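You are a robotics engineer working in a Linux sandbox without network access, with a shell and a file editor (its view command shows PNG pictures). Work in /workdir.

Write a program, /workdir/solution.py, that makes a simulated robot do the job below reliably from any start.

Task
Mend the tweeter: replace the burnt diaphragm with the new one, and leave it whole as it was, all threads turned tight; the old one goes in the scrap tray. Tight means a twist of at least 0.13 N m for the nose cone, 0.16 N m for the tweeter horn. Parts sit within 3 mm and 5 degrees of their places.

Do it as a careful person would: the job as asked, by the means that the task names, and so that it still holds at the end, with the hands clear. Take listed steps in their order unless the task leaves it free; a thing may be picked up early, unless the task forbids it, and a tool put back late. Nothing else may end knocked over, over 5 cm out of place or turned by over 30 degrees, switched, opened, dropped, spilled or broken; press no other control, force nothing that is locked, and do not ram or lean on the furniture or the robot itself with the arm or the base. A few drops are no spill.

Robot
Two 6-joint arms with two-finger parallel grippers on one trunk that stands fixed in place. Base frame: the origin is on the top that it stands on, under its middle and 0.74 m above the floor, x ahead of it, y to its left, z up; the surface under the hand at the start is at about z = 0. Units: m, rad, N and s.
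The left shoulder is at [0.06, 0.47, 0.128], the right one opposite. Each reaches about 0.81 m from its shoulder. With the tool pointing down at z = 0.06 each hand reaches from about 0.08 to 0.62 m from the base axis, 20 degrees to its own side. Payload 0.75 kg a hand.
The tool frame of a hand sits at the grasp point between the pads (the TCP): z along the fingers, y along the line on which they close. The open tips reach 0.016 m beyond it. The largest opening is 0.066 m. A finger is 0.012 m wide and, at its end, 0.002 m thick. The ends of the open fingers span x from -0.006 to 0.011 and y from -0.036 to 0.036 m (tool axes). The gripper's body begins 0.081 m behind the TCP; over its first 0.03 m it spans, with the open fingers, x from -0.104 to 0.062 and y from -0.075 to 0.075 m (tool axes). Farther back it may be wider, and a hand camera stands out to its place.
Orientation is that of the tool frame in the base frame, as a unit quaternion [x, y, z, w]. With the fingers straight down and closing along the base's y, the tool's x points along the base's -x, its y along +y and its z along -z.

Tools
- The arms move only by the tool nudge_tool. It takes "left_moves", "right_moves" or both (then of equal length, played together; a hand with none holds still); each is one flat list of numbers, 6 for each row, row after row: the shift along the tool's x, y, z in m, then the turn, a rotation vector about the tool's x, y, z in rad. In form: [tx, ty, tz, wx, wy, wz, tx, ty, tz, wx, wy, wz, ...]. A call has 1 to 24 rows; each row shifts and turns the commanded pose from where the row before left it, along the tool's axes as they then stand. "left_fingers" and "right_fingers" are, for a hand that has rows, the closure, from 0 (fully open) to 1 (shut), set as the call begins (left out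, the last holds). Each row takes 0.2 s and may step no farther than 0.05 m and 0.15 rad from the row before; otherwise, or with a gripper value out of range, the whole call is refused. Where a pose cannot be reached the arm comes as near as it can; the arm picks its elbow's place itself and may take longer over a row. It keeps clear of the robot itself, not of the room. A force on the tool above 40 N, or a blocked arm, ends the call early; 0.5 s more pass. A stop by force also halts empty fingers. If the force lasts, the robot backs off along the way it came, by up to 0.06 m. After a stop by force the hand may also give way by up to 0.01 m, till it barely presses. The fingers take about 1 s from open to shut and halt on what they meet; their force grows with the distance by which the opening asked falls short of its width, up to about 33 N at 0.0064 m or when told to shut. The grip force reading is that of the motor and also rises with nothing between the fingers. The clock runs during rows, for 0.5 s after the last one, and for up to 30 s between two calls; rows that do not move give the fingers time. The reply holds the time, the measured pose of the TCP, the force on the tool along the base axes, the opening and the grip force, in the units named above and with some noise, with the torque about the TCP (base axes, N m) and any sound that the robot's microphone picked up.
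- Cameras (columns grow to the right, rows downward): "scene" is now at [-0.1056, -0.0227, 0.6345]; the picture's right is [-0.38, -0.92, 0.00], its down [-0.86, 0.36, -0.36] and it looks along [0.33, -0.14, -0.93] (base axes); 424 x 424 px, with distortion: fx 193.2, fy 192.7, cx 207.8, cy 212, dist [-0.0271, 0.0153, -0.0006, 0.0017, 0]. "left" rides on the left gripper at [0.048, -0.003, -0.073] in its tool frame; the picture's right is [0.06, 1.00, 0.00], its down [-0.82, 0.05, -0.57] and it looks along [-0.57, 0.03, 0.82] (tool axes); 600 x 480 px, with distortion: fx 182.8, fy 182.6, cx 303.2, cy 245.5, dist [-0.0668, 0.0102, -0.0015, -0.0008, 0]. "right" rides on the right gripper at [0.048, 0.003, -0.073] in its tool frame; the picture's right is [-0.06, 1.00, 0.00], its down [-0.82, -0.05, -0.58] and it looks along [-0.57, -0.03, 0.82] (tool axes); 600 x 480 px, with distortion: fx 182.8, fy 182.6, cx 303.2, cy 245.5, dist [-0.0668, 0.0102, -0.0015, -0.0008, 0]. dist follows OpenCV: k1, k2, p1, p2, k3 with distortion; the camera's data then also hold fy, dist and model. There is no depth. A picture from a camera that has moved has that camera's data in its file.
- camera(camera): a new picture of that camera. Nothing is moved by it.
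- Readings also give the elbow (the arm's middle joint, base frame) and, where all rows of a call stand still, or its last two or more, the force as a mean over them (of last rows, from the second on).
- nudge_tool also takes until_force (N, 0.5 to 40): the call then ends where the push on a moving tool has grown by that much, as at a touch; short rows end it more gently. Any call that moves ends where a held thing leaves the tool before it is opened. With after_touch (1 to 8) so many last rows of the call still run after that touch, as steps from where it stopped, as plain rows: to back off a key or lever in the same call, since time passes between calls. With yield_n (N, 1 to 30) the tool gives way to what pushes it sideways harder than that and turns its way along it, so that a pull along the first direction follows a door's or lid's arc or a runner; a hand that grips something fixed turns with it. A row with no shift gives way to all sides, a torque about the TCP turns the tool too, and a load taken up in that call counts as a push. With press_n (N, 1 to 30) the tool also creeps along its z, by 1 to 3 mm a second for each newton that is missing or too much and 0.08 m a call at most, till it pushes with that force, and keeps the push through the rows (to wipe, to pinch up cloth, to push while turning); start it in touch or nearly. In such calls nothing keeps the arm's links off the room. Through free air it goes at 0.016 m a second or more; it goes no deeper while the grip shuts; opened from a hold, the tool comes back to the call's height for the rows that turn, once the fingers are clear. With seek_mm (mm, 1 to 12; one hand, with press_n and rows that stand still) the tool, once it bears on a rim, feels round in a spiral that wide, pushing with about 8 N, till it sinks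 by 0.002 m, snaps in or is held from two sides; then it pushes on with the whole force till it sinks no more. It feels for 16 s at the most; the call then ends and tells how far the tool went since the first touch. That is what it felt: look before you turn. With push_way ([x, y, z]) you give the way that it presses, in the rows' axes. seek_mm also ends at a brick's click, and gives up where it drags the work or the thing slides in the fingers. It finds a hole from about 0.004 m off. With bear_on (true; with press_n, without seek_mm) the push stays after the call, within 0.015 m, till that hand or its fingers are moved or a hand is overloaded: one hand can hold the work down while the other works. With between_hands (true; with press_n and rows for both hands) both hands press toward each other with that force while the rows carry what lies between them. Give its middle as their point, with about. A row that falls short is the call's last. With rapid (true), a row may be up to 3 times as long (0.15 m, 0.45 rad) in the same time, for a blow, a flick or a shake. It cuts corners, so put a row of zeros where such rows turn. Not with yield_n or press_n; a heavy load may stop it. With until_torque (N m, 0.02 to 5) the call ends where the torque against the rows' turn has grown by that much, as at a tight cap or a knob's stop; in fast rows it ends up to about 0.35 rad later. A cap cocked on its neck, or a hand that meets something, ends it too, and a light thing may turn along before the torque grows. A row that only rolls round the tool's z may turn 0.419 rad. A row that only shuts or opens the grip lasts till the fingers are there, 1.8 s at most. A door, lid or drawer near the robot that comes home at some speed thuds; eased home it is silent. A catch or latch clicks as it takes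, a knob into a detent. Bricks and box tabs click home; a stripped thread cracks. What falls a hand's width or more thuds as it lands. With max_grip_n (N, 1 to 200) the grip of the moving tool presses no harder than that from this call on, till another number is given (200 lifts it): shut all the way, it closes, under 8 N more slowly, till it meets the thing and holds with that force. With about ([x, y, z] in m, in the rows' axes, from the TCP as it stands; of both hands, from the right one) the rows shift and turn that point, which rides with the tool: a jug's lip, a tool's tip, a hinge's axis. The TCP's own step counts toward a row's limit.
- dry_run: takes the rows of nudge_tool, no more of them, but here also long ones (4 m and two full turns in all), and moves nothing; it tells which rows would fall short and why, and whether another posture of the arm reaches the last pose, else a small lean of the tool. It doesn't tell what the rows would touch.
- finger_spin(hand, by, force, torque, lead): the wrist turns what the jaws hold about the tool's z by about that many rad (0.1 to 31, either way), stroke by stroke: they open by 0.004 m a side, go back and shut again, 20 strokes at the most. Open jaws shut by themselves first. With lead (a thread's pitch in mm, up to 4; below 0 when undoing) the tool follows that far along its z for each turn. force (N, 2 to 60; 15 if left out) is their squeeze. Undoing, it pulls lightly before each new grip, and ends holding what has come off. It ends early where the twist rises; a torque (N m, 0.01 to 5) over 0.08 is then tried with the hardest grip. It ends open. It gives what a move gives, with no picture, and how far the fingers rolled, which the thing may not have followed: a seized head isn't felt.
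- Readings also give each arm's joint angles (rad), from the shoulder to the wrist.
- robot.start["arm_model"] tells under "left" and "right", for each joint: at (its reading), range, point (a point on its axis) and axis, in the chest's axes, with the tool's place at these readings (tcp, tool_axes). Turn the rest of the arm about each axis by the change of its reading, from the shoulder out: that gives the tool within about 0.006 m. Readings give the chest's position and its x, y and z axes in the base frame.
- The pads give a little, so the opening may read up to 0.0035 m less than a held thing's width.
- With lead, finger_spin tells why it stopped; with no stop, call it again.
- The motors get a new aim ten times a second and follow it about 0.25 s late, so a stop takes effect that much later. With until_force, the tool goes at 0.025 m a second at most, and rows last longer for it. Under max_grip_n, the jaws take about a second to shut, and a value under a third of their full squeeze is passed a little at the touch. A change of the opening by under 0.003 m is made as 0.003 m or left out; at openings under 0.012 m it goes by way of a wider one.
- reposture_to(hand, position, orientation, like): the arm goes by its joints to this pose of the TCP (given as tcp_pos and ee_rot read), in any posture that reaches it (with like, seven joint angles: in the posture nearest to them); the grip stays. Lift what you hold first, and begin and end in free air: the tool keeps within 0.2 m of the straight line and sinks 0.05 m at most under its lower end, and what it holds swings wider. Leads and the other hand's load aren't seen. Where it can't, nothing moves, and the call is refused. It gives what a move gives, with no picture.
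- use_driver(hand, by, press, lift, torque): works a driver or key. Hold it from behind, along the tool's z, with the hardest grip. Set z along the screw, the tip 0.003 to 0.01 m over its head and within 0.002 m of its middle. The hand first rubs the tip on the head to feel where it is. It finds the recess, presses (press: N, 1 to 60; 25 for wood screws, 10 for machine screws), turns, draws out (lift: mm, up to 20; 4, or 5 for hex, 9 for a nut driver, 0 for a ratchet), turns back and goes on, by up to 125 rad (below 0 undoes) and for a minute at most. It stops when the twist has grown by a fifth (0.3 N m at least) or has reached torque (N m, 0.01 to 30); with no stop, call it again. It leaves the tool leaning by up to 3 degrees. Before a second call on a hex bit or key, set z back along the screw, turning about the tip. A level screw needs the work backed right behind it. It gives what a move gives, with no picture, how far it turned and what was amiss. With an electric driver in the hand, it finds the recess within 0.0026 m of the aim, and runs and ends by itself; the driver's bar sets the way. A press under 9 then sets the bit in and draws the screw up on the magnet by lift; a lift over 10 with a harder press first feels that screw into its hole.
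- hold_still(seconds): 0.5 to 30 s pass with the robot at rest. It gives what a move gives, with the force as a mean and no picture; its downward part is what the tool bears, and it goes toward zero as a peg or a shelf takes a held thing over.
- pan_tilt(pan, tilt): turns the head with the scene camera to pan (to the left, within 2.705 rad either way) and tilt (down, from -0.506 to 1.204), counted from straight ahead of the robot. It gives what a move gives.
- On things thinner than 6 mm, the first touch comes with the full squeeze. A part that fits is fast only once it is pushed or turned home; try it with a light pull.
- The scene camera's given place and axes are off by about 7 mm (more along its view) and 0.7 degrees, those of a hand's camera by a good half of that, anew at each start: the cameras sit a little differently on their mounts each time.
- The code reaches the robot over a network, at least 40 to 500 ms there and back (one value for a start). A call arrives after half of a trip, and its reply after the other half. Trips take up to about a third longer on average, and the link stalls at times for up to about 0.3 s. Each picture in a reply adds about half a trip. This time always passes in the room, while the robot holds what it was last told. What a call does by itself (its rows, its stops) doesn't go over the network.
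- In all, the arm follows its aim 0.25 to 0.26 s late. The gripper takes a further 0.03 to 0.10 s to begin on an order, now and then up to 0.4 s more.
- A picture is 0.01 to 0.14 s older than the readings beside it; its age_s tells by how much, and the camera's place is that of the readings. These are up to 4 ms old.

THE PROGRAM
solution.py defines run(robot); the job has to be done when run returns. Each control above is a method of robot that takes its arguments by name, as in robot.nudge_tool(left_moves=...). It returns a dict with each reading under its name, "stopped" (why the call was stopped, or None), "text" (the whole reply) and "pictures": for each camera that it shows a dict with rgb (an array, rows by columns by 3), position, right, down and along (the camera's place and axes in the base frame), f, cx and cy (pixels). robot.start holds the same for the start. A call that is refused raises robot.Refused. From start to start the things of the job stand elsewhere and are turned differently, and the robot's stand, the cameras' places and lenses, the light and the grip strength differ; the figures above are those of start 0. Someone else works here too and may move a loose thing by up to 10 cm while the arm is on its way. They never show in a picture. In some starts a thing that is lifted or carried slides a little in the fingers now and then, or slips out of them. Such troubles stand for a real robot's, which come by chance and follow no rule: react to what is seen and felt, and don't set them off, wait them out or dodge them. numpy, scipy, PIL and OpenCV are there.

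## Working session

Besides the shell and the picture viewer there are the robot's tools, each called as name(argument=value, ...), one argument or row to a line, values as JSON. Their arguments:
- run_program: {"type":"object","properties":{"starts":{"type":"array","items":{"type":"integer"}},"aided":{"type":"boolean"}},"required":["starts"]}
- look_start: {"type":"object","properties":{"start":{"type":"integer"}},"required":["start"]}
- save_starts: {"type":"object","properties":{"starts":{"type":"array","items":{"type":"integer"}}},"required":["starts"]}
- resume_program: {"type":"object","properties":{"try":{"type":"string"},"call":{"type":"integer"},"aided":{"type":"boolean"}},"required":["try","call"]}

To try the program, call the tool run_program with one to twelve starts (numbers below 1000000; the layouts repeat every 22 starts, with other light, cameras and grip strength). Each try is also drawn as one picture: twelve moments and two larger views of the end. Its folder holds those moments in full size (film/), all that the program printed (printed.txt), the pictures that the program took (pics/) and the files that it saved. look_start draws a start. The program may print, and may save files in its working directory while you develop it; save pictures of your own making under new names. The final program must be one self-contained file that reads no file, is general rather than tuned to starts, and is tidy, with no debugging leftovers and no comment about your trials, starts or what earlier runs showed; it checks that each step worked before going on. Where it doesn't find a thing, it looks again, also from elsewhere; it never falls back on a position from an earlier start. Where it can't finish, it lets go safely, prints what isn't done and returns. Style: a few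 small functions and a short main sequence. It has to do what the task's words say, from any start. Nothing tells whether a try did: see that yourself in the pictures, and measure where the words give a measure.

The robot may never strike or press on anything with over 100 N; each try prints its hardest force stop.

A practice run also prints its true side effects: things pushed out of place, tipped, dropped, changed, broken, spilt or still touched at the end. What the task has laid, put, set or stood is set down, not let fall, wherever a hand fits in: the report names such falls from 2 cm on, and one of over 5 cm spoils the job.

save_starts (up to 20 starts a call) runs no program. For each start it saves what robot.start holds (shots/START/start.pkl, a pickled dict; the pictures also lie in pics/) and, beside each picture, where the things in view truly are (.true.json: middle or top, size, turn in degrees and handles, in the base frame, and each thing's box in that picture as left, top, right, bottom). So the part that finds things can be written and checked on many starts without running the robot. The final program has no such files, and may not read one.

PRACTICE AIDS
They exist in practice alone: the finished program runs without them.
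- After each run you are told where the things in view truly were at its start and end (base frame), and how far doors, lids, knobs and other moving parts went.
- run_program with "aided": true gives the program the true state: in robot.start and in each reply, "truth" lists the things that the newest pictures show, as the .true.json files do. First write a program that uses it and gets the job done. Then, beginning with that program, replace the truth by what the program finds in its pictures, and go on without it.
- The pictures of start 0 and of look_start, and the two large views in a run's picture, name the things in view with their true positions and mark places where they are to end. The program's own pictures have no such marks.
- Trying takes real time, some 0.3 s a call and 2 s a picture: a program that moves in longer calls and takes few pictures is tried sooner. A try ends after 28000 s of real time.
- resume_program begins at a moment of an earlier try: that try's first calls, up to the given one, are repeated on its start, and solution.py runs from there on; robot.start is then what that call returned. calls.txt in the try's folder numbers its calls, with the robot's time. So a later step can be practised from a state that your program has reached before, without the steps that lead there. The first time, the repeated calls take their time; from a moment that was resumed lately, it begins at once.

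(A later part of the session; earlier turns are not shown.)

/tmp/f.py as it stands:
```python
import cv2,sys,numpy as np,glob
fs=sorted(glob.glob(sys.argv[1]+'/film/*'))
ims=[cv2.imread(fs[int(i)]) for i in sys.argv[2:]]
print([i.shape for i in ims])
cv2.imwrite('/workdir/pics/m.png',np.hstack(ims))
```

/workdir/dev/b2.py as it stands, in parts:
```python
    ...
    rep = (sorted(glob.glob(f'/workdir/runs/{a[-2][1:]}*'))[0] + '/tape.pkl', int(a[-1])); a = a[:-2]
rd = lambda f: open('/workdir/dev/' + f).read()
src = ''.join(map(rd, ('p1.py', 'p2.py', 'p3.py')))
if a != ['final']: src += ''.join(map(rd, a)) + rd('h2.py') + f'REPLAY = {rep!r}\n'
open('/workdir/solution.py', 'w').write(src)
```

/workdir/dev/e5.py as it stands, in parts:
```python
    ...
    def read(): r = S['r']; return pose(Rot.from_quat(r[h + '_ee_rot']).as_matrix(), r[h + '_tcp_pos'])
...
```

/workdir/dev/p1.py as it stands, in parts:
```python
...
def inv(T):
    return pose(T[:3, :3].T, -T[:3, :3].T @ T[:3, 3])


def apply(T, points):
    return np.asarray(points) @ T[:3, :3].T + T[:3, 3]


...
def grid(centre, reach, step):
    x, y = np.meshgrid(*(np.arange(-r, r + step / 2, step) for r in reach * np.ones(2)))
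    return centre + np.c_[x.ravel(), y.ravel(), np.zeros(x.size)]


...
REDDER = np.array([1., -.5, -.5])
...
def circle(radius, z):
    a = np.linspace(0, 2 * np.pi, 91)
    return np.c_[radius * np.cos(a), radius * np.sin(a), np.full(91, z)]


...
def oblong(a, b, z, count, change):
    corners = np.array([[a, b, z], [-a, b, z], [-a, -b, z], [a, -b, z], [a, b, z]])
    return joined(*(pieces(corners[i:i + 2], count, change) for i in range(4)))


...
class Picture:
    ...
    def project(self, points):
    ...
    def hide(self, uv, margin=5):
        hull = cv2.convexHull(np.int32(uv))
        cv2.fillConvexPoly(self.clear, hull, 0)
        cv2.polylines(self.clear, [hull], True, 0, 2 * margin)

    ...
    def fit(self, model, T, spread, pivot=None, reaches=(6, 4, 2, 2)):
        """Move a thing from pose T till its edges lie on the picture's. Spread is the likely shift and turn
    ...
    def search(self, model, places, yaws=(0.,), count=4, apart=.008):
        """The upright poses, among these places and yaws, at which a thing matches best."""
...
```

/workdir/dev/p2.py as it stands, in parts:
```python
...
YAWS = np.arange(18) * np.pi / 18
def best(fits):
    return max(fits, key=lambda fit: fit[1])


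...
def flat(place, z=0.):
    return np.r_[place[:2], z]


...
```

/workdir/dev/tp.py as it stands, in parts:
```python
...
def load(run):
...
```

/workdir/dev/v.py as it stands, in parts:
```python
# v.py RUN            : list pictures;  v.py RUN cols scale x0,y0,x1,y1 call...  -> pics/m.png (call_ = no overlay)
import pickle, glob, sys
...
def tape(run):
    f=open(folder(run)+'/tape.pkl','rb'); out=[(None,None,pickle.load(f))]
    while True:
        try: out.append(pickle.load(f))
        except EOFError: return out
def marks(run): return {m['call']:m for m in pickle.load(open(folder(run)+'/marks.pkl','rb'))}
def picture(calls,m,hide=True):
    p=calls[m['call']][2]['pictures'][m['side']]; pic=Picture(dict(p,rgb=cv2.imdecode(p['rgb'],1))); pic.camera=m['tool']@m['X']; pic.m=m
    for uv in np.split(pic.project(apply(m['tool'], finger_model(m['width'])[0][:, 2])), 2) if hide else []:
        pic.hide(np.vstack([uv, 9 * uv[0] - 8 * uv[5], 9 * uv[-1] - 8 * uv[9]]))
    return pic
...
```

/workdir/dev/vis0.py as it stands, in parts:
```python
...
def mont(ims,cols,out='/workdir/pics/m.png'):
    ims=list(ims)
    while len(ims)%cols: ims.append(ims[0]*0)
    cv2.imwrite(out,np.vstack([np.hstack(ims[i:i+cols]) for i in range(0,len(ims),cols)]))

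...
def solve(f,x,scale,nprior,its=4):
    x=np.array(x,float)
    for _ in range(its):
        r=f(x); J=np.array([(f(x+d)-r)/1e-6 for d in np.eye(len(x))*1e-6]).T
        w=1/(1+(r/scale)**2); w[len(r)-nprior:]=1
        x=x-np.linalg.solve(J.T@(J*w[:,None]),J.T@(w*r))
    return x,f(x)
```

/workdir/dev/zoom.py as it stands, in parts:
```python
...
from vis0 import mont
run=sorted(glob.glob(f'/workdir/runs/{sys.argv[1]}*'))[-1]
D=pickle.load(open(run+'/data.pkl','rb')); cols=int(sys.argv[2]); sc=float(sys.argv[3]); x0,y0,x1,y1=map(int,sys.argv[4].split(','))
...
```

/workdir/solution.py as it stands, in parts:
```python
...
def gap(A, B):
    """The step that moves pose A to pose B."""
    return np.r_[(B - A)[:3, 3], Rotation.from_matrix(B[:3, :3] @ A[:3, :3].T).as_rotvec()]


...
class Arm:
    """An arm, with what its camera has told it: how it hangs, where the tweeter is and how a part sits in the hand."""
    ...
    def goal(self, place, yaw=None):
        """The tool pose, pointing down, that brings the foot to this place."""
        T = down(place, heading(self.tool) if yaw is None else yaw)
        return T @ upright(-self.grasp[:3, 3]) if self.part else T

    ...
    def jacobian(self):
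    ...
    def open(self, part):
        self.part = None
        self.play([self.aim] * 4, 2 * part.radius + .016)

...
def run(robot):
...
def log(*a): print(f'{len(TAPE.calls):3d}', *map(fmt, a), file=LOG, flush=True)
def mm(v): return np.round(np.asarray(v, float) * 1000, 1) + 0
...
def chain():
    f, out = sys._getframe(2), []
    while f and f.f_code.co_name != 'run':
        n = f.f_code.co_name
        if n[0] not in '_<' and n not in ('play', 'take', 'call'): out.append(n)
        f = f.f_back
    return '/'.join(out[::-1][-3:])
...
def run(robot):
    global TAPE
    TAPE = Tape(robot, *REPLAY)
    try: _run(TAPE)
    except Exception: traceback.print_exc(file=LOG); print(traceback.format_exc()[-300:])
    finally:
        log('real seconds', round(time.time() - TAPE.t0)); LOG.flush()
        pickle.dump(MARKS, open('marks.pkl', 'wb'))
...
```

```bash
cd /workdir; cat > dev/off.py <<'E'
# off.py RUN [extra.py...] : replay a run's own solution.py offline against its tape (log in /tmp/off/log.txt)
import sys, os, glob, re
d = sorted(glob.glob(f'/workdir/runs/{sys.argv[1]}') or glob.glob(f'/workdir/runs/{sys.argv[1]}*'))[0]
os.makedirs('/tmp/off', exist_ok=True); os.chdir('/tmp/off')
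src = open(d + '/solution.py').read()
src = re.sub(r'REPLAY = .*', f"REPLAY = ({d + '/tape.pkl'!r}, 10**6)", src)
exec(src + ''.join(open('/workdir/dev/' + f).read() for f in sys.argv[2:]))
run(None)
E
cat > dev/x2.py <<'E'

_g = Arm.glide
def _gl(s, place):
    J, step = s.jacobian(), gap(s.tool, s.goal(place)); turn = np.linalg.solve(J, step)
    _g(s, place)
    lead = np.linalg.solve(s.jacobian(), gap(s.read, s.aim))
    print(f'{len(TAPE.calls):3d}', chain()[-22:].ljust(22), 'turn', mm(turn[:5]).round(), 'lead', mm(lead[:5]).round(), 'miss', mm(s.foot - place))
Arm.glide = _gl
E
for s in 1 10 21 11; do echo start $s; python3 dev/off.py 019_start$s x2.py 2>&1 | grep turn | head -14 | cut -c1-170; done
```

```text
start 1
 21 take_off               turn [   3.   32.   77.   -8. -106.] lead [ 7. 14.  5. -3. -3.] miss [ 1.  -0.1  1.9]
 42 e_off/unscrew/comes_up turn [  2. -13.  -9.  -1.  16.] lead [  3. -15.  -7.   0.  -4.] miss [ 0.3 -2.4 -2.9]
 44 take_off               turn [  1. -17. -17.  -1.  21.] lead [  4. -17.  -2.  -3. -10.] miss [-0.4 -0.9  0.8]
 45 take_off               turn [  1. -16. -19.  -2.  26.] lead [  2. -13. -10.   7.  -1.] miss [ 0.8 -1.7  0.4]
 46 take_off               turn [ -3.  -9. -29.  10.  34.] lead [ -5.  -8. -12.   8.  -1.] miss [-0.5 -0.8  1.5]
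 47 take_off               turn [ -1.  -6. -32.   1.  38.] lead [ -6. -12.  -8.   3.  -2.] miss [-1.5  0.9 -0.2]
 48 take_off               turn [ -1. -12. -24.  -5.  33.] lead [ -7. -16.  -2.   2.  -8.] miss [ 0.1 -0.9  0. ]
 54 set_down               turn [  2.  29.  29.  -5. -64.] lead [  3.  18.  12.  -2. -12.] miss [1.4 0.4 4. ]
 57 set_down               turn [ -2. -91. -60.   1. 154.] lead [-4. -3. -6.  2.  3.] miss [0.6 1.1 1.6]
 65 take_off               turn [  -0.   32.   89.    4. -123.] lead [-1. 11.  4. -2. -0.] miss [-0.6  0.7  0.3]
 93 e_off/unscrew/comes_up turn [  0. -13.  -9.  -0.  14.] lead [-2. -5. -9.  4.  5.] miss [ 0.2 -0.1  0.7]
 95 take_off               turn [ -0. -10. -28.   1.  45.] lead [ -1.  -8. -11.   3.   1.] miss [-0.1 -1.2 -0.3]
101 set_down               turn [  2.  29.  19.  -2. -51.] lead [  5.  15.  14.   1. -15.] miss [ 1.6 -0.6  4.3]
104 set_down               turn [ -1. -86. -45.   1. 133.] lead [  1.  -4. -17.   1.  13.] miss [-0.8  0.3 -1. ]
start 10
 23 take_off               turn [   1.   17.   91.   -6. -109.] lead [ 2. 15. 13. -2. -9.] miss [0.9 1.1 5. ]
 46 e_off/unscrew/comes_up turn [  0. -13.  -5.   1.  12.] lead [ -2. -21.  -3.   4.  -6.] miss [ 0.2 -2.  -4.8]
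 56 e_off/unscrew/comes_up turn [  0. -14.  -4.   1.  14.] lead [  1. -18.  -5.   3.  -6.] miss [ 0.  -2.3 -4.2]
start 21
 22 take_off               turn [   0.   32.   81.    1. -113.] lead [-0.  8.  7.  3. -1.] miss [ 0.4  0.8 -0.1]
 43 e_off/unscrew/comes_up turn [ -0. -19.  -1.   1.  12.] lead [ -4. -12.  -4.   7.  -1.] miss [-0.1 -1.3 -1.5]
 45 take_off               turn [  0. -15. -21.   0.  31.] lead [ -2. -12. -10.   6.  -0.] miss [-0.2 -1.9 -1.3]
 46 take_off               turn [  1. -13. -24.  -1.  30.] lead [  1. -14.  -7.   4.  -2.] miss [0.5 0.3 0.1]
 47 take_off               turn [  1. -15. -21.   0.  33.] lead [  2. -13.  -9.   4.   1.] miss [ 0.  -0.8 -0.3]
 48 take_off               turn [  0. -10. -27.   0.  35.] lead [  3. -16.  -7.   4.  -2.] miss [ 0.4  0.  -0.5]
 49 take_off               turn [  1. -13. -23.  -1.  32.] lead [  4. -14.  -6.   2.  -2.] miss [ 0.1 -0.6  0.6]
 55 set_down               turn [ -2.  33.  27.  -2. -65.] lead [-0. 13. 12. -2. -6.] miss [2.6 0.5 2.8]
 58 set_down               turn [ -2. -90. -67.   1. 167.] lead [-2. -5. -8.  4.  9.] miss [ 1.7 -0.1  0.5]
 66 take_off               turn [   0.   36.   84.    4. -121.] lead [-1.  6. 15.  1. -4.] miss [0.2 2.9 1.2]
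 96 e_off/unscrew/comes_up turn [  5. -19.  -2. -10.   7.] lead [  8. -16.  -3.  -6.  -3.] miss [ 0.6 -1.4 -2.8]
 98 take_off               turn [  3. -18. -17.  -2.  24.] lead [  4. -15.  -3.  -1.  -2.] miss [-0.3  0.4  1.4]
104 set_down               turn [ -2.  32.  18.   2. -44.] lead [-4. 14.  6.  3. -8.] miss [-0.3  0.4  2.1]
107 set_down               turn [ -0. -92. -45.  -2. 138.] lead [ -3. -14.  -4.  -1.  -5.] miss [-0.2 -0.1 -1.5]
start 11
 21 take_off               turn [   1.   25.   82.   -1. -110.] lead [ 1. 10. 16. -2. -8.] miss [0.7 2.3 3.3]
 47 e_off/unscrew/comes_up turn [  4.  -6. -18.  -7.  24.] lead [  3. -13. -10.  -0.  -2.] miss [-0.6 -2.3 -2.8]
 49 take_off               turn [ -0. -16. -16.   2.  17.] lead [  1. -17.  -9.   4.  -6.] miss [-0.5 -1.6 -1.8]
 50 take_off               turn [ -1. -14. -19.   3.  22.] lead [ -3. -16. -15.   0.   0.] miss [-2.1 -1.1 -1. ]
 51 take_off               turn [ -2.  -8. -28.  -3.  31.] lead [ -4. -13. -13.  -1.  -1.] miss [0.  0.3 1.7]
 52 take_off               turn [ -1.  -8. -29.   1.  38.] lead [ -5. -10.  -9.   0.  -4.] miss [-0.4  0.2  2.2]
 53 take_off               turn [ -1.  -6. -31.  -0.  37.] lead [ -3. -14. -14.  -0.   2.] miss [ 0.3 -1.5 -3. ]
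 60 set_down               turn [  4.  32.  24.  -5. -50.] lead [  5.  29.  15.  -1. -25.] miss [1.1 0.2 8.7]
 63 set_down               turn [ -0. -77. -65.   5. 151.] lead [  0.   3. -16.   7.   3.] miss [-2. -1.  1.]
 73 take_off               turn [  -3.   28.   87.    2. -115.] lead [-5.  8. 15.  6. -5.] miss [1.  2.4 2.3]
102 e_off/unscrew/comes_up turn [  4. -14.  -5. -10.  12.] lead [  7. -14.  -3.  -5.  -2.] miss [ 0.8 -0.5 -1.3]
104 take_off               turn [  4. -15. -18.  -3.  26.] lead [  6. -10. -12.  -1.  -0.] miss [-0.3 -2.  -0.4]
110 set_down               turn [  0.  29.  18.  -5. -47.] lead [ 1. 16.  8. -1. -5.] miss [1.4 0.1 3.3]
113 set_down               turn [  0. -84. -50.   3. 140.] lead [  1.  -4. -17.   7.  11.] miss [-0.5 -1.3 -1.2]
```

```bash
cd /workdir; for s in 1 21 11; do echo start $s; grep -E "unscrew/roll|comes_up/glide" runs/019_start$s/log.txt | grep foot | sed -E 's/tilt.*Tz/Tz/; s/take_off.unscrew.//' | cut -c1-170; done
```

```text
start 1
 25 roll t52 r foot [-1.1 -0.5 40.8] lag [-1.1 -0.4 -0.6] Tz -0.08 w 55.4 32.7 TRUE horn [0 0 42] y324 t0 my-88  
 30 roll t63 r foot [0 -0.1 42.3] lag [-0.6 -0.3 -0.4] Tz -0.09 w 55.1 32.2 TRUE horn [0 0 43] y290 t0 my-88  
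 35 roll t74 r foot [-0.5 -0.4 43.7] lag [-1.4 -0.6 -0.3] Tz -0.16 w 55.4 33.4 TRUE horn [0 0 44] y254 t0 my-87  
 40 roll t85 r foot [-0.6 -0.1 45.1] lag [-0.8 0 -0.1] Tz -0.12 w 55.1 32.8 TRUE horn [0 -1 45] y220 t0 my-87  
 42 unscrew/comes_up/glide t87 r foot [0.3 -2.4 49.9] lag [0.5 -3.7 -8.5] Tz 0.03 w 55.1 33.2 TRUE horn [0 -2 50] y220 t1 my-87  
 68 roll t138 r foot [-0.7 0 66.5] lag [0.4 1.7 5] Tz -0.12 w 18.8 33.7 TRUE nose [0 0 67] y324 t0 my-87  
 74 roll t153 r foot [-0.7 0 67.6] lag [-0.4 -0.2 -0.2] Tz -0.11 w 18.8 32.6 TRUE nose [0 0 68] y291 t0 my-87  
 80 roll t167 r foot [-0.7 0 68.2] lag [-0.2 -0.1 -0.9] Tz -0.1 w 17.8 32.5 TRUE nose [0 -1 69] y257 t0 my-87  
 85 roll t179 r foot [-0.6 -0.6 69.1] lag [-0.9 -1.4 -1] Tz -0.1 w 17.8 33.1 TRUE nose [0 0 70] y219 t0 my-87  
 91 roll t193 r foot [-0.6 -0.4 70.2] lag [-0.8 0 -0.3] Tz -0.05 w 18.8 33.4 TRUE nose [0 0 70] y184 t1 my-87  
 93 unscrew/comes_up/glide t195 r foot [0.2 -0.1 79] lag [-0.6 -1.8 -4.9] Tz 0 w 18.8 33.1 TRUE nose [0 0 79] y184 t1 my-87  
start 21
 25 roll t48 r foot [-0.7 0 41.2] lag [0.3 2 5] Tz -0.12 w 55.4 32.7 TRUE horn [0 0 42] y324 t0 my-92  
 31 roll t63 r foot [-0.4 -0.1 42.8] lag [-0.3 0 -0.2] Tz -0.09 w 55 32.5 TRUE horn [0 0 43] y291 t0 my-92  
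 36 roll t74 r foot [-0.4 0 43.9] lag [0.2 0.4 0] Tz -0.07 w 55.4 32.9 TRUE horn [0 0 44] y256 t0 my-92  
 41 roll t84 r foot [0 0.4 44.8] lag [-0.7 -0.4 -0.2] Tz -0.12 w 55.4 32.6 TRUE horn [0 0 45] y222 t0 my-92  
 43 unscrew/comes_up/glide t86 r foot [-0.1 -1.3 51.7] lag [-0.9 -1.7 -6] Tz 0.01 w 55.4 32.5 TRUE horn [-1 -2 52] y222 t0 my-92  
 70 roll t139 r foot [-1 -0.5 66.5] lag [-0.3 -0.6 -0.4] Tz -0.06 w 18.7 33.1 TRUE nose [0 0 67] y323 t0 my-92  
 77 roll t157 r foot [-1.4 -1.8 68] lag [-1.3 -1.5 0.2] Tz -0.1 w 18.7 33 TRUE nose [0 0 68] y290 t0 my-92  
 82 roll t167 r foot [-0.4 0.2 68.6] lag [-0.2 0 0.3] Tz -0.09 w 17.8 32.7 TRUE nose [0 0 69] y257 t0 my-92  
 87 roll t178 r foot [-0.5 0.1 69.1] lag [-0.8 -0.6 0.3] Tz -0.1 w 17.8 33.2 TRUE nose [0 0 70] y221 t0 my-92  
 94 roll t195 r foot [-0.9 -2.4 69.9] lag [-1.3 -1.9 -0.5] Tz -0.07 w 18.7 33.3 TRUE nose [0 0 70] y186 t1 my-93  
 96 unscrew/comes_up/glide t196 r foot [0.6 -1.4 75.3] lag [1.4 -2.5 -7.4] Tz 0 w 18.7 32.9 TRUE nose [0 -1 75] y187 t0 my-93  
start 11
 26 roll t54 r foot [0.5 -0.8 40.6] lag [1 -0.9 -0.8] Tz -0.09 w 55.7 32.9 TRUE horn [0 0 42] y327 t0 my-92  
 33 roll t71 r foot [-0.7 0 42.4] lag [0.7 -0.3 -0.1] Tz -0.07 w 54.8 32.5 TRUE horn [0 0 43] y291 t0 my-92  
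 40 roll t88 r foot [-0.2 -0.2 43.7] lag [0.1 -0.3 -0.4] Tz -0.06 w 55.7 33.2 TRUE horn [0 0 44] y256 t0 my-92  
 45 roll t99 r foot [-0.5 -0.3 44.7] lag [0 -1 -0.8] Tz -0.05 w 54.8 32.8 TRUE horn [0 0 45] y221 t1 my-92  
 47 unscrew/comes_up/glide t101 r foot [-0.6 -2.3 49.4] lag [0.3 -3.9 -8.7] Tz 0.05 w 54.8 32.8 TRUE horn [0 -1 50] y222 t0 my-92  
 78 roll t166 r foot [-0.4 0.2 67] lag [0.1 -0.1 0.2] Tz -0.09 w 18.8 33.3 TRUE nose [0 0 67] y326 t0 my-92  
 83 roll t177 r foot [-0.8 0.3 67.5] lag [-0.3 -0.3 0.4] Tz -0.05 w 18.6 33.1 TRUE nose [0 0 68] y292 t0 my-92  
 88 roll t187 r foot [-0.2 0.2 68.5] lag [-0.6 -1 0.7] Tz -0.08 w 18.3 32.8 TRUE nose [0 0 69] y257 t0 my-92  
 95 roll t204 r foot [-0.3 0.1 69.5] lag [0.5 -0.1 -0.1] Tz -0.09 w 18.6 33 TRUE nose [0 0 70] y222 t0 my-92  
100 roll t215 r foot [-0.9 0 70] lag [-0.4 -1.2 -0.3] Tz -0.04 w 18.8 32.4 TRUE nose [1 0 70] y186 t1 my-91  
102 unscrew/comes_up/glide t216 r foot [0.8 -0.5 76.6] lag [1.5 -2.5 -7.2] Tz 0.07 w 18.8 33.1 TRUE nose [1 -1 77] y186 t1 my-91  
```

```bash
cd /workdir; for s in 1 21 11; do python3 dev/v.py 019_start$s | tr ')' '\n' | grep scrap | tr '\n' ' '; echo; grep -E "FIT tray" runs/019_start$s/log.txt; done; cat dev/s1.py; cat dev/vis0.py | grep -n "^def"
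```

```text
, (144, 'scrap' , (147, 'scrap' , (152, 'scrap' , (155, 'scrap' , (160, 'scrap' 
144   FIT tray 0.14 moved [-0.5 0.3 2.1] tilt [0.1 0.2] at [173.5 -282.7 2.1]
147   FIT tray 0.29 moved [-1.9 -0.4 2.6] tilt [0.1 0.1] at [177.1 -275.4 2.6]
152   FIT tray 0.26 moved [-0.6 1.6 2.4] tilt [0.2 0] at [177.4 -275.4 2.4]
155   FIT tray 0.1 moved [0.1 -0.2 0] tilt [0 0] at [298.1 249.8 0]
160   FIT tray 0.05 moved [0 -0.3 0] tilt [0 0] at [290 -150.3 0]
, (150, 'scrap' , (153, 'scrap' , (158, 'scrap' , (161, 'scrap' , (166, 'scrap' 
150   FIT tray 0.22 moved [0.1 1.7 0.8] tilt [0 0.1] at [158.1 -322.3 0.8]
153   FIT tray 0.25 moved [-1.9 -0.6 0.5] tilt [0.2 -0.1] at [160.1 -325.6 0.5]
158   FIT tray 0.29 moved [1.9 1.5 1.8] tilt [-0.1 0.3] at [158.9 -321.5 1.8]
161   FIT tray 0.22 moved [-1 0.7 1.1] tilt [-0.2 0.1] at [158 -322.3 1.1]
166   FIT tray 0.25 moved [6.2 0.1 1.5] tilt [-0.1 0.1] at [156.2 -321.9 1.5]
, (160, 'scrap' , (163, 'scrap' , (168, 'scrap' , (171, 'scrap' , (176, 'scrap' 
160   FIT tray 0.32 moved [-1.4 -1.6 2.8] tilt [-0.5 -0.2] at [128.6 -201.6 2.8]
163   FIT tray 0.23 moved [-10.4 -0.2 1.5] tilt [-0.2 -0.6] at [129.6 -205.2 1.5]
168   FIT tray 0.32 moved [4 -0.1 1.1] tilt [0.2 0.4] at [129 -201.1 1.1]
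171   FIT tray 0.03 moved [-0.2 0.6 0] tilt [0 0] at [304.8 281.6 0]
176   FIT tray 0.29 moved [-1.9 0.7 -0.2] tilt [-0.3 -0.7] at [123.1 -200.3 -0.2]
import sys, pickle, json, glob, time
src=''.join(open('/workdir/dev/'+f).read() for f in ('p1.py','p2.py','p3.py'))
src=src.replace("            best.append(upright(places[i], yaws[yaw]))\n","            best.append(upright(places[i], yaws[yaw])); SC.append(round(float(scores[yaw, i]),2))\n");exec(src)
class R:
    def __init__(s,st): s.start=st
    def pan_tilt(s,**k): pass
    def camera(s,camera): return s.start
for n in map(int,sys.argv[1:]):
    st=pickle.load(open(f'/workdir/shots/{n}/start.pkl','rb')); T={t['name']:t for t in json.load(open(glob.glob(f'/workdir/shots/{n}/pics/*scene.true.json')[0]))['things']}
    out=[n]
    for name,model,yaws in (('tweeter magnet',far_tweeter_model,(0,)),('new diaphragm',far_diaphragm_model,(0,)),('scrap tray',tray_model,YAWS)):
        SC=[]; p=next(sightings(R(st),model,yaws)); out+=[round(1000*np.linalg.norm(p[:2]-T[name]['centre'][:2])),SC,'|']
    print(*out)
4:def pose(R,p):
6:def inv(T):
8:def twist(x):
10:def apply(T,P): return P@T[:3,:3].T+T[:3,3]
11:def campose(pic):
14:def proj(pic,P):
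18:def circle(r,z,n=48,a0=0,a1=2*np.pi):
20:def rect(a,b,z,n=12):
23:def toolpose(r,h): return pose(Rot.from_quat(r[h+'_ee_rot']).as_matrix(),r[h+'_tcp_pos'])
24:def draw(pic,pts,sc=2,col=(0,255,0),im=None,rad=1):
29:def mont(ims,cols,out='/workdir/pics/m.png'):
34:def prep(pic):
38:def sample(img,uv):
41:def arcs(r,z,n=36,k=5):
43:def segs(a,b,n,k=5):
45:def board(a,b,z,n=8,k=5):
48:def normals(uv):
51:def find_edges(pic,uv,sign,L):
64:def hidden_by_disc(P,c,r,z):
67:def solve(f,x,scale,nprior,its=4):
```

```bash
cd /workdir; python3 dev/v.py 019_start1 2 1.2 0,0,600,480 144 147 152 155
```

```text
(no output)
```

View /workdir/pics/m.png

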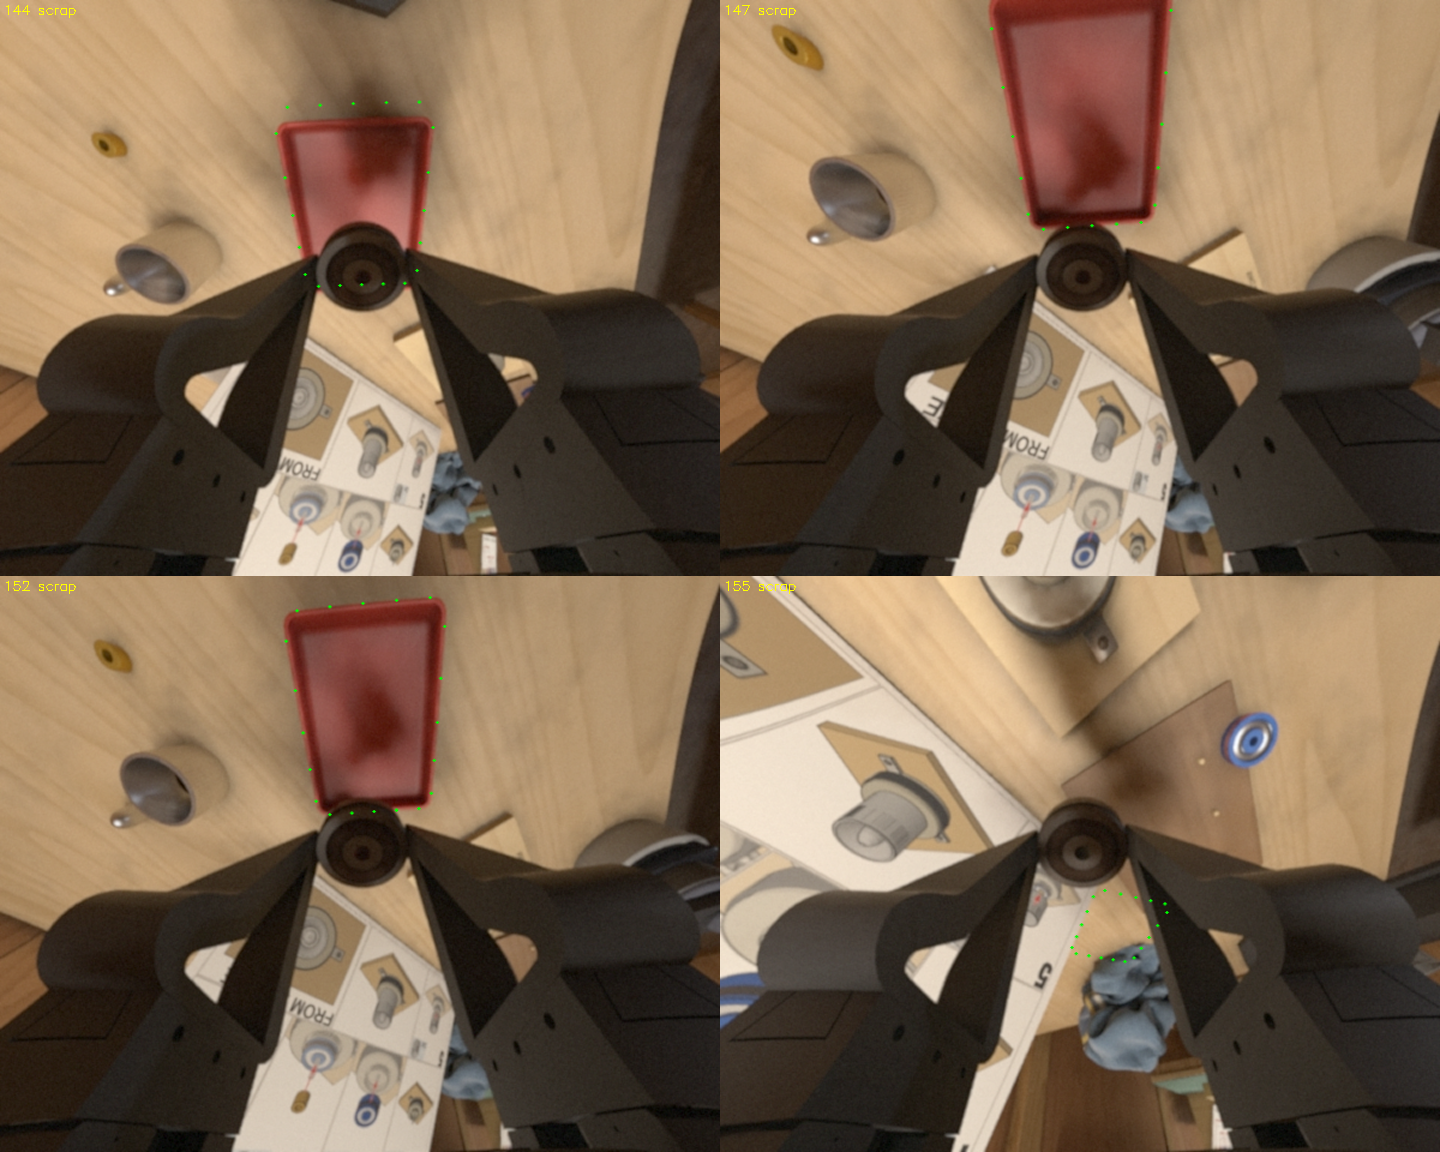

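```bash
cd /workdir; cat > dev/t9.py <<'E'
from v import *
def tm(eye): return oblong(A, B, Z, 8, -K*REDDER)
for run in ('019_start1','019_start21','019_start11'):
    C,M=tape(run),marks(run)
    for k,m in M.items():
        if m['tag']!='scrap': continue
        t=[t for t in m['truth'] if t['name']=='scrap tray'][0]; out=[]
        for A,B,Z,K in (.064,.049,.026,.5),(.064,.049,.026,1.2),(.0635,.0485,.028,1.2),(.063,.048,.028,1.5):
            pic=picture(C,m); body = np.vstack([circle(.02, z) for z in (0, .015)]); pic.hide(pic.project(apply(m['tool'] @ m['grasp'], body)))
            g=pic.search(tm, grid(flat(m['tool'][:3,3]), .14, .005), YAWS)
            T,s=best(pic.fit(tm,T,[.01,.01,.003,.03,.03,.2],None,(10,6,4,2,2)) for T in g)
            out.append(f"{s:.2f} {np.round(1000*(T[:3,3]-flat(t['centre'])))}")
        print(run,k,*out,sep=' | ')
print(t)
E
cd dev; time python3 t9.py; cat > t10.py <<'E'
from v import *
for run in sys.argv[1:]:
    for k,m in marks(run).items():
        for name,T,s in m['fits']:
            if m['part'] and name in m['part'] and 'pick' not in m['tag']:
                G=inv(m['tool'])@T; print(run[4:],k,m['tag'][-16:],name,round(s,2),np.round(1000*(G-m['grasp'])[:3,3],1),np.round(np.degrees(G[:2,2]),1))
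E
python3 t10.py 019_start1 019_start21 019_start11
```

```text
019_start1 | 144 | 0.29 [-3.  2.  2.] | 0.71 [-3.  2.  3.] | 0.71 [-3.  2.  2.] | 0.82 [-3.  2.  4.]
019_start1 | 147 | 0.31 [-3.  4.  3.] | 0.75 [-3.  4.  3.] | 0.75 [-3.  3.  3.] | 0.88 [-3.  3.  4.]
019_start1 | 152 | 0.31 [-3.  4.  3.] | 0.74 [-3.  4.  3.] | 0.73 [-2.  4.  3.] | 0.84 [-2.  4.  5.]
019_start1 | 155 | 0.05 [-77. 316.   0.] | 0.10 [168. 256.   0.] | 0.10 [138. 492.   0.] | 0.13 [173. 267.  -1.]
019_start1 | 160 | 0.05 [-10. 425.  -0.] | 0.09 [-65. 458.   0.] | 0.08 [-33. 334.   0.] | 0.08 [-31. 414.  -0.]
019_start21 | 150 | 0.29 [-5.  4.  1.] | 0.69 [-5.  4.  1.] | 0.68 [-5.  3.  1.] | 0.76 [-5.  3.  2.]
019_start21 | 153 | 0.30 [-3.  0.  1.] | 0.69 [-3.  0.  1.] | 0.75 [-4. -1.  0.] | 0.82 [-4. -1.  1.]
019_start21 | 158 | 0.33 [-4.  5.  2.] | 0.80 [-4.  4.  2.] | 0.80 [-4.  4.  2.] | 0.89 [-4.  4.  4.]
019_start21 | 161 | 0.28 [-5.  4.  1.] | 0.69 [-5.  4.  1.] | 0.69 [-5.  3.  1.] | 0.79 [-5.  3.  3.]
019_start21 | 166 | 0.32 [-7.  4.  2.] | 0.77 [-7.  4.  2.] | 0.77 [-7.  4.  2.] | 0.84 [-8.  4.  4.]
019_start11 | 160 | 0.42 [1. 3. 3.] | 0.91 [1. 3. 3.] | 0.90 [1. 3. 3.] | 0.96 [0. 4. 5.]
019_start11 | 163 | 0.24 [ 1. -0.  2.] | 0.54 [ 1. -0.  2.] | 0.55 [ 1. -1.  1.] | 0.58 [ 1. -2.  2.]
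019_start11 | 168 | 0.41 [1. 4. 1.] | 0.85 [2. 4. 3.] | 0.85 [2. 5. 2.] | 0.90 [2. 6. 4.]
019_start11 | 171 | 0.05 [252. 120.  -0.] | 0.18 [244. 124.   4.] | 0.20 [243. 127.   5.] | 0.23 [243. 133.   5.]
019_start11 | 176 | 0.07 [228. 294.   0.] | 0.17 [225. 296.  -0.] | 0.16 [262. 298.  -0.] | 0.20 [262. 299.  -0.]
{'name': 'scrap tray', 'centre': [0.128, -0.205, 0.014], 'size': [0.13, 0.1, 0.028], 'yaw': -94.0, 'tilt': 0, 'foot_top_z': [0.0, 0.028]}
start1 41 ew/comes_up/look horn 0.45 [-0.1  0.1  1.2] [ 0.1 -0.5]
start1 43 ew/comes_up/look horn 0.45 [1.7 0.1 0.3] [-1.2 -0.6]
start1 49 take_off/look horn 0.49 [-0.7 -0.1  1.6] [ 0.3 -0.1]
start1 92 ew/comes_up/look cone 0.55 [ 0.3 -0.2  2.2] [0.4 0.9]
start1 94 ew/comes_up/look cone 0.51 [ 0.4 -0.3  2.1] [0.5 0.8]
start1 96 take_off/look cone 0.54 [ 0.4 -0.2  2.1] [0.4 0.4]
start1 118 take_off/look bush 0.33 [-0.8  0.1  3.7] [ 0.9 -0.3]
start1 139 take_off/look burnt 0.9 [-1.  -0.   3.2] [ 0.6 -0.4]
start21 42 ew/comes_up/look horn 0.55 [0.3 0.3 1. ] [-0.4 -0.4]
start21 44 ew/comes_up/look horn 0.6 [ 0.5 -0.2  1. ] [-0.5  0.3]
start21 50 take_off/look horn 0.52 [-0.8 -0.3  1.6] [0.5 0.2]
start21 95 ew/comes_up/look cone 0.51 [ 0.2 -0.3  2.6] [0.5 0.9]
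start21 97 ew/comes_up/look cone 0.53 [ 0.7 -0.   2.1] [0.2 0.2]
start21 99 take_off/look cone 0.56 [ 0.7 -0.2  2. ] [0.2 0.5]
start21 122 take_off/look bush 0.25 [-0.4  0.2  5.2] [-0.1 -0.5]
start21 145 take_off/look burnt 0.78 [-0.7 -0.3  3.4] [ 0.2 -0.1]
start11 46 ew/comes_up/look horn 0.47 [-0.2  0.2  0.7] [ 1.  -0.1]
start11 48 ew/comes_up/look horn 0.45 [-0.9 -0.4  1. ] [1.7 0.5]
start11 54 take_off/look horn 0.53 [ 0.3 -0.4  0.5] [0.5 0.5]
start11 101 ew/comes_up/look cone 0.55 [1.  0.2 0.2] [-1.   0.7]
start11 103 ew/comes_up/look cone 0.54 [0.9 0.1 0.2] [-0.8  0.5]
start11 105 take_off/look cone 0.5 [1.2 0.1 0.3] [-1.2 -0.3]
start11 130 take_off/look bush 0.46 [-1.1 -0.2  5. ] [0.6 0.4]
start11 155 take_off/look burnt 0.81 [ 0.4 -0.2  1.6] [ 0.4 -0.5]
real	0m37.141s
user	0m36.789s
sys	0m0.528s
```

```bash
cd /workdir; grep -h -o "stopped[^;]*" runs/01[5-8]*/log.txt runs/01[0-4]*/log.txt 2>/dev/null | sed -E 's/[0-9.]+/N/g' | sort | uniq -c; grep -h -o "STOP.*" runs/01[0-8]*/log.txt | cut -c1-200 | sed -E 's/[0-9.]+/N/g' | sort | uniq -c;  grep -h -o "NOTE.*" runs/019*/log.txt | cut -c1-150 | sed -E 's/[0-9.]+/N/g' | sort | uniq -c
```

```text
     10 stopped in row N (right hand): it sank and bears again, or is held from two sides
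      4 stopped in row N (right hand): the force on the tool passed its limit at N N (the readings are from after the stop)
      4 stopped in row N (right hand): the held thing left the tool
      2 stopped in row N (right hand): the torque grew by the amount asked
      1 stopped: the twist at the wrist rose to the torque asked for
      8 NOTE right hand out of reach, approached as far as the arm can: row N (row N: the arm is stretched; short by N m and N rad)
      1 NOTE stopped in row N (right hand): the held thing left the tool; the commanded pose is now the measured one
      3 NOTE the right upper arm leant on something, up to N N
```

```bash
cd /workdir; grep -H "NOTE" runs/019*/log.txt | sed -E 's/lag.*NOTE/NOTE/' | cut -c6-220
```

```text
019_start1/log.txt:153 scrap/travel t317 r foot [63.9 122 129.4] NOTE right hand out of reach, approached as far as the arm can: row 13 (row 13: the arm is stretched; short by 0.03 m and 0.0 rad)
019_start1/log.txt:154 scrap/travel/settle t318 r foot [64.2 123.4 126.1] NOTE right hand out of reach, approached as far as the arm can: row 3 (row 3: the arm is stretched; short by 0.007 m and 0.0 rad)
019_start1/log.txt:158 scrap/travel t324 r foot [64 122.4 125.8] NOTE right hand out of reach, approached as far as the arm can: row 1 (row 1: the arm is stretched; short by 0.008 m and 0.0 rad)
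019_start1/log.txt:159 scrap/travel/settle t326 r foot [66.5 123.2 118.4] NOTE right hand out of reach, approached as far as the arm can: row 4 (row 4: the arm is stretched; short by 0.006 m and 0.0 rad)
019_start10/log.txt: 64 take_off/unscrew/roll t132 r foot [3.9 3.8 47] NOTE stopped in row 15 (right hand): the held thing left the tool; the commanded pose is now the measured one
019_start11/log.txt:161 scrap/travel t338 r foot [-94 -230.3 114.5] NOTE the right upper arm leant on something, up to 16 N
019_start11/log.txt:162 scrap/travel/settle t342 r foot [-92.8 -231.8 110.8] NOTE the right upper arm leant on something, up to 15 N
019_start11/log.txt:166 scrap/travel t350 r foot [-62.4 -129.4 120.2] NOTE the right upper arm leant on something, up to 19 N
019_start11/log.txt:169 scrap/travel t357 r foot [38.1 92.4 131.7] NOTE right hand out of reach, approached as far as the arm can: row 10 (row 10: the arm is stretched; short by 0.016 m and 0.052 rad)
019_start11/log.txt:170 scrap/travel/settle t359 r foot [44.2 92 126.8] NOTE right hand out of reach, approached as far as the arm can: row 8 (row 8: the arm is stretched; short by 0.005 m and 0.0 rad)
019_start11/log.txt:174 scrap/travel t364 r foot [43.3 89.6 130.3] NOTE right hand out of reach, approached as far as the arm can: row 1 (row 1: the arm is stretched; short by 0.008 m and 0.0 rad)
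019_start11/log.txt:175 scrap/travel/settle t366 r foot [48 91.1 120.5] NOTE right hand out of reach, approached as far as the arm can: row 4 (row 4: the arm is stretched; short by 0.009 m and 0.0 rad)
```

```bash
cd /workdir/dev; python3 - <<'E'
from v import *
C=tape('019_start11')
for i in (158,159,161,162,163,164,166,167):
    r=C[i][2]; print(i,C[i][0],r['right_tcp_pos'],r['right_elbow'],r['right_joint angles'])
print(C[161][2]['text'][-300:])
C=tape('019_start21')
for i in (148,149,151,152,156,157,159,160,164,165):
    r=C[i][2]; print(i,C[i][0],r['right_tcp_pos'],r['right_elbow'],r['right_joint angles'])
E
cd ..; python3 /tmp/f.py runs/019_start11 0 10
```

```text
158 nudge_tool [0.1289, -0.21, 0.132] [0.055, -0.4889, 0.433] [1.335, -0.26, 0.0, 2.176, -0.033, 1.196, 2.361]
159 nudge_tool [0.1293, -0.21, 0.1279] [0.0561, -0.4861, 0.4328] [1.333, -0.251, 0.0, 2.183, -0.035, 1.183, 2.36]
161 nudge_tool [0.1285, -0.2682, 0.141] [0.0361, -0.5441, 0.4239] [1.26, -0.452, 0.0, 2.304, -0.019, 1.279, 0.033]
162 nudge_tool [0.1298, -0.2696, 0.1373] [0.0361, -0.5421, 0.4239] [1.253, -0.449, 0.0, 2.314, -0.019, 1.269, 0.026]
[(400, 640, 3), (400, 640, 3)]Traceback (most recent call last):
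  File "<stdin>", line 4, in <module>
KeyError: 'right_tcp_pos'
```

View /workdir/pics/m.png

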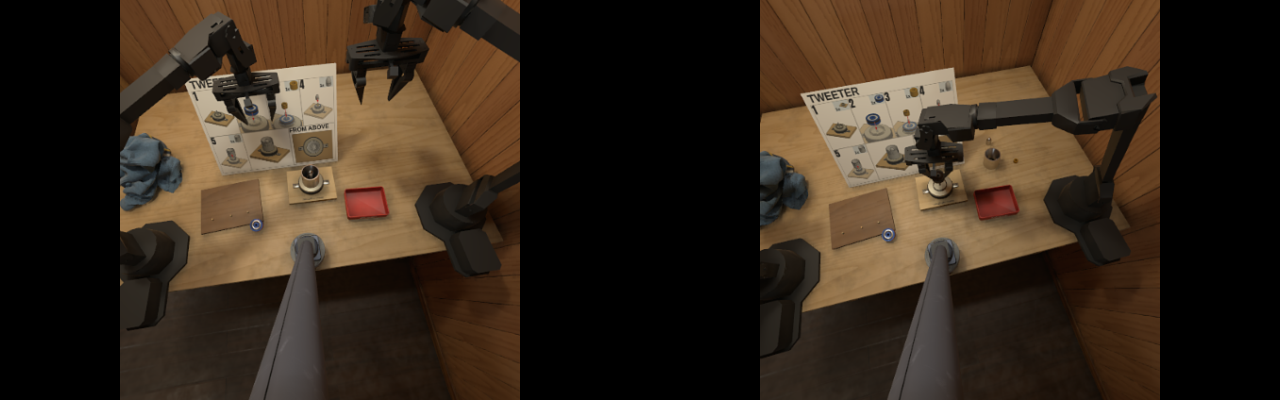

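```bash
cd /workdir/dev; python3 - <<'E'
from v import *
import json
C=tape('019_start21')
for i in range(147,166):
    r=C[i][2]
    if C[i][0]=='nudge_tool': print(i,r['right_tcp_pos'],r['right_elbow'],r['right_joint angles'][:4])
ims=[]
for n in range(22):
    st=pickle.load(open(f'/workdir/shots/{n}/start.pkl','rb')); T={t['name']:t for t in json.load(open(glob.glob(f'/workdir/shots/{n}/pics/*scene.true.json')[0]))['things']}
    c=np.array(T['scrap tray']['centre'][:2]); d=c-[.06,-.47]; e=np.array(T['new diaphragm']['centre'][:2])-[.06,.47]
    print(n,'tray',c,'r %.3f b %.0f'%(np.linalg.norm(d),np.degrees(np.arctan2(d[1],d[0]))),'new r %.3f b %.0f'%(np.linalg.norm(e),np.degrees(np.arctan2(e[1],e[0]))),'elbows',st['right_elbow'][:2],st['left_elbow'][:2])
    im=st['pictures']['scene']['rgb'][40:340,:,::-1].copy(); cv2.putText(im,str(n),(5,25),0,.9,(0,255,255),2); ims.append(cv2.resize(im,None,fx=.6,fy=.6,interpolation=cv2.INTER_AREA))
mont(ims,6)
E
```

```text
148 [0.1574, -0.3346, 0.1275] [-0.022, -0.5748, 0.404] [0.909, -0.644, 0.0, 2.475]
149 [0.1569, -0.3344, 0.1255] [-0.0211, -0.573, 0.404] [0.908, -0.639, 0.0, 2.478]
151 [0.1821, -0.3904, 0.1374] [-0.076, -0.5512, 0.39] [0.538, -0.738, 0.0, 2.487]
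152 [0.1817, -0.389, 0.1348] [-0.073, -0.5511, 0.391] [0.546, -0.73, 0.0, 2.492]
156 [0.1931, -0.3, 0.1468] [0.0079, -0.5339, 0.423] [0.888, -0.468, 0.0, 2.297]
157 [0.1923, -0.2987, 0.1446] [0.009, -0.5331, 0.4231] [0.895, -0.463, 0.0, 2.3]
159 [0.1653, -0.3182, 0.1469] [-0.0069, -0.5621, 0.412] [0.939, -0.578, 0.0, 2.368]
160 [0.1636, -0.3186, 0.1453] [-0.0079, -0.5629, 0.4109] [0.944, -0.581, 0.0, 2.377]
164 [0.1326, -0.3214, 0.1646] [-0.005, -0.594, 0.4001] [1.084, -0.67, 0.0, 2.361]
165 [0.1308, -0.3209, 0.1641] [-0.0039, -0.595, 0.4001] [1.1, -0.674, 0.0, 2.365]
0 tray [ 0.123 -0.292] r 0.189 b 71 new r 0.417 b -75 elbows [0.0039, -0.498] [0.168, 0.2459]
1 tray [ 0.18  -0.279] r 0.226 b 58 new r 0.353 b -85 elbows [0.0851, -0.4649] [0.1599, 0.2699]
2 tray [ 0.136 -0.223] r 0.258 b 73 new r 0.344 b -62 elbows [0.0941, -0.4431] [0.164, 0.3328]
3 tray [ 0.202 -0.316] r 0.209 b 47 new r 0.367 b -72 elbows [0.044, -0.473] [0.0999, 0.47]
4 tray [ 0.16  -0.193] r 0.294 b 70 new r 0.327 b -69 elbows [0.118, -0.4011] [0.166, 0.328]
5 tray [ 0.201 -0.264] r 0.250 b 56 new r 0.315 b -74 elbows [0.1511, -0.388] [0.138, 0.373]
6 tray [ 0.139 -0.251] r 0.233 b 70 new r 0.270 b -72 elbows [0.1281, -0.3869] [0.1609, 0.338]
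7 tray [ 0.115 -0.304] r 0.175 b 72 new r 0.352 b -83 elbows [0.1001, -0.47] [0.1, 0.4699]
8 tray [ 0.169 -0.228] r 0.265 b 66 new r 0.310 b -83 elbows [0.1422, -0.3672] [0.1428, 0.3659]
9 tray [ 0.123 -0.29 ] r 0.191 b 71 new r 0.301 b -82 elbows [0.076, -0.467] [0.169, 0.244]
10 tray [ 0.175 -0.236] r 0.261 b 64 new r 0.265 b -65 elbows [0.1681, -0.326] [0.1428, 0.3642]
11 tray [ 0.128 -0.205] r 0.274 b 76 new r 0.322 b -82 elbows [0.0978, -0.426] [0.1699, 0.32]
12 tray [ 0.193 -0.241] r 0.265 b 60 new r 0.309 b -81 elbows [0.1219, -0.4181] [0.182, 0.295]
13 tray [ 0.193 -0.274] r 0.237 b 56 new r 0.343 b -83 elbows [0.0491, -0.476] [0.192, 0.274]
14 tray [ 0.21  -0.234] r 0.280 b 58 new r 0.293 b -71 elbows [0.149, -0.3559] [0.1462, 0.3621]
15 tray [ 0.205 -0.218] r 0.291 b 60 new r 0.270 b -64 elbows [0.129, -0.3872] [0.148, 0.3578]
16 tray [ 0.14  -0.255] r 0.229 b 70 new r 0.331 b -76 elbows [0.0918, -0.463] [0.1699, 0.2421]
17 tray [ 0.154 -0.215] r 0.272 b 70 new r 0.311 b -84 elbows [0.14, -0.37] [0.1699, 0.3191]
18 tray [ 0.13  -0.226] r 0.254 b 74 new r 0.239 b -69 elbows [0.1709, -0.318] [0.1136, 0.4059]
19 tray [ 0.147 -0.22 ] r 0.265 b 71 new r 0.334 b -72 elbows [0.103, -0.4202] [0.1409, 0.323]
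20 tray [ 0.114 -0.241] r 0.235 b 77 new r 0.246 b -83 elbows [0.1418, -0.3672] [0.1641, 0.333]
21 tray [ 0.163 -0.326] r 0.177 b 54 new r 0.378 b -84 elbows [0.0999, -0.4699] [0.0999, 0.47]
```

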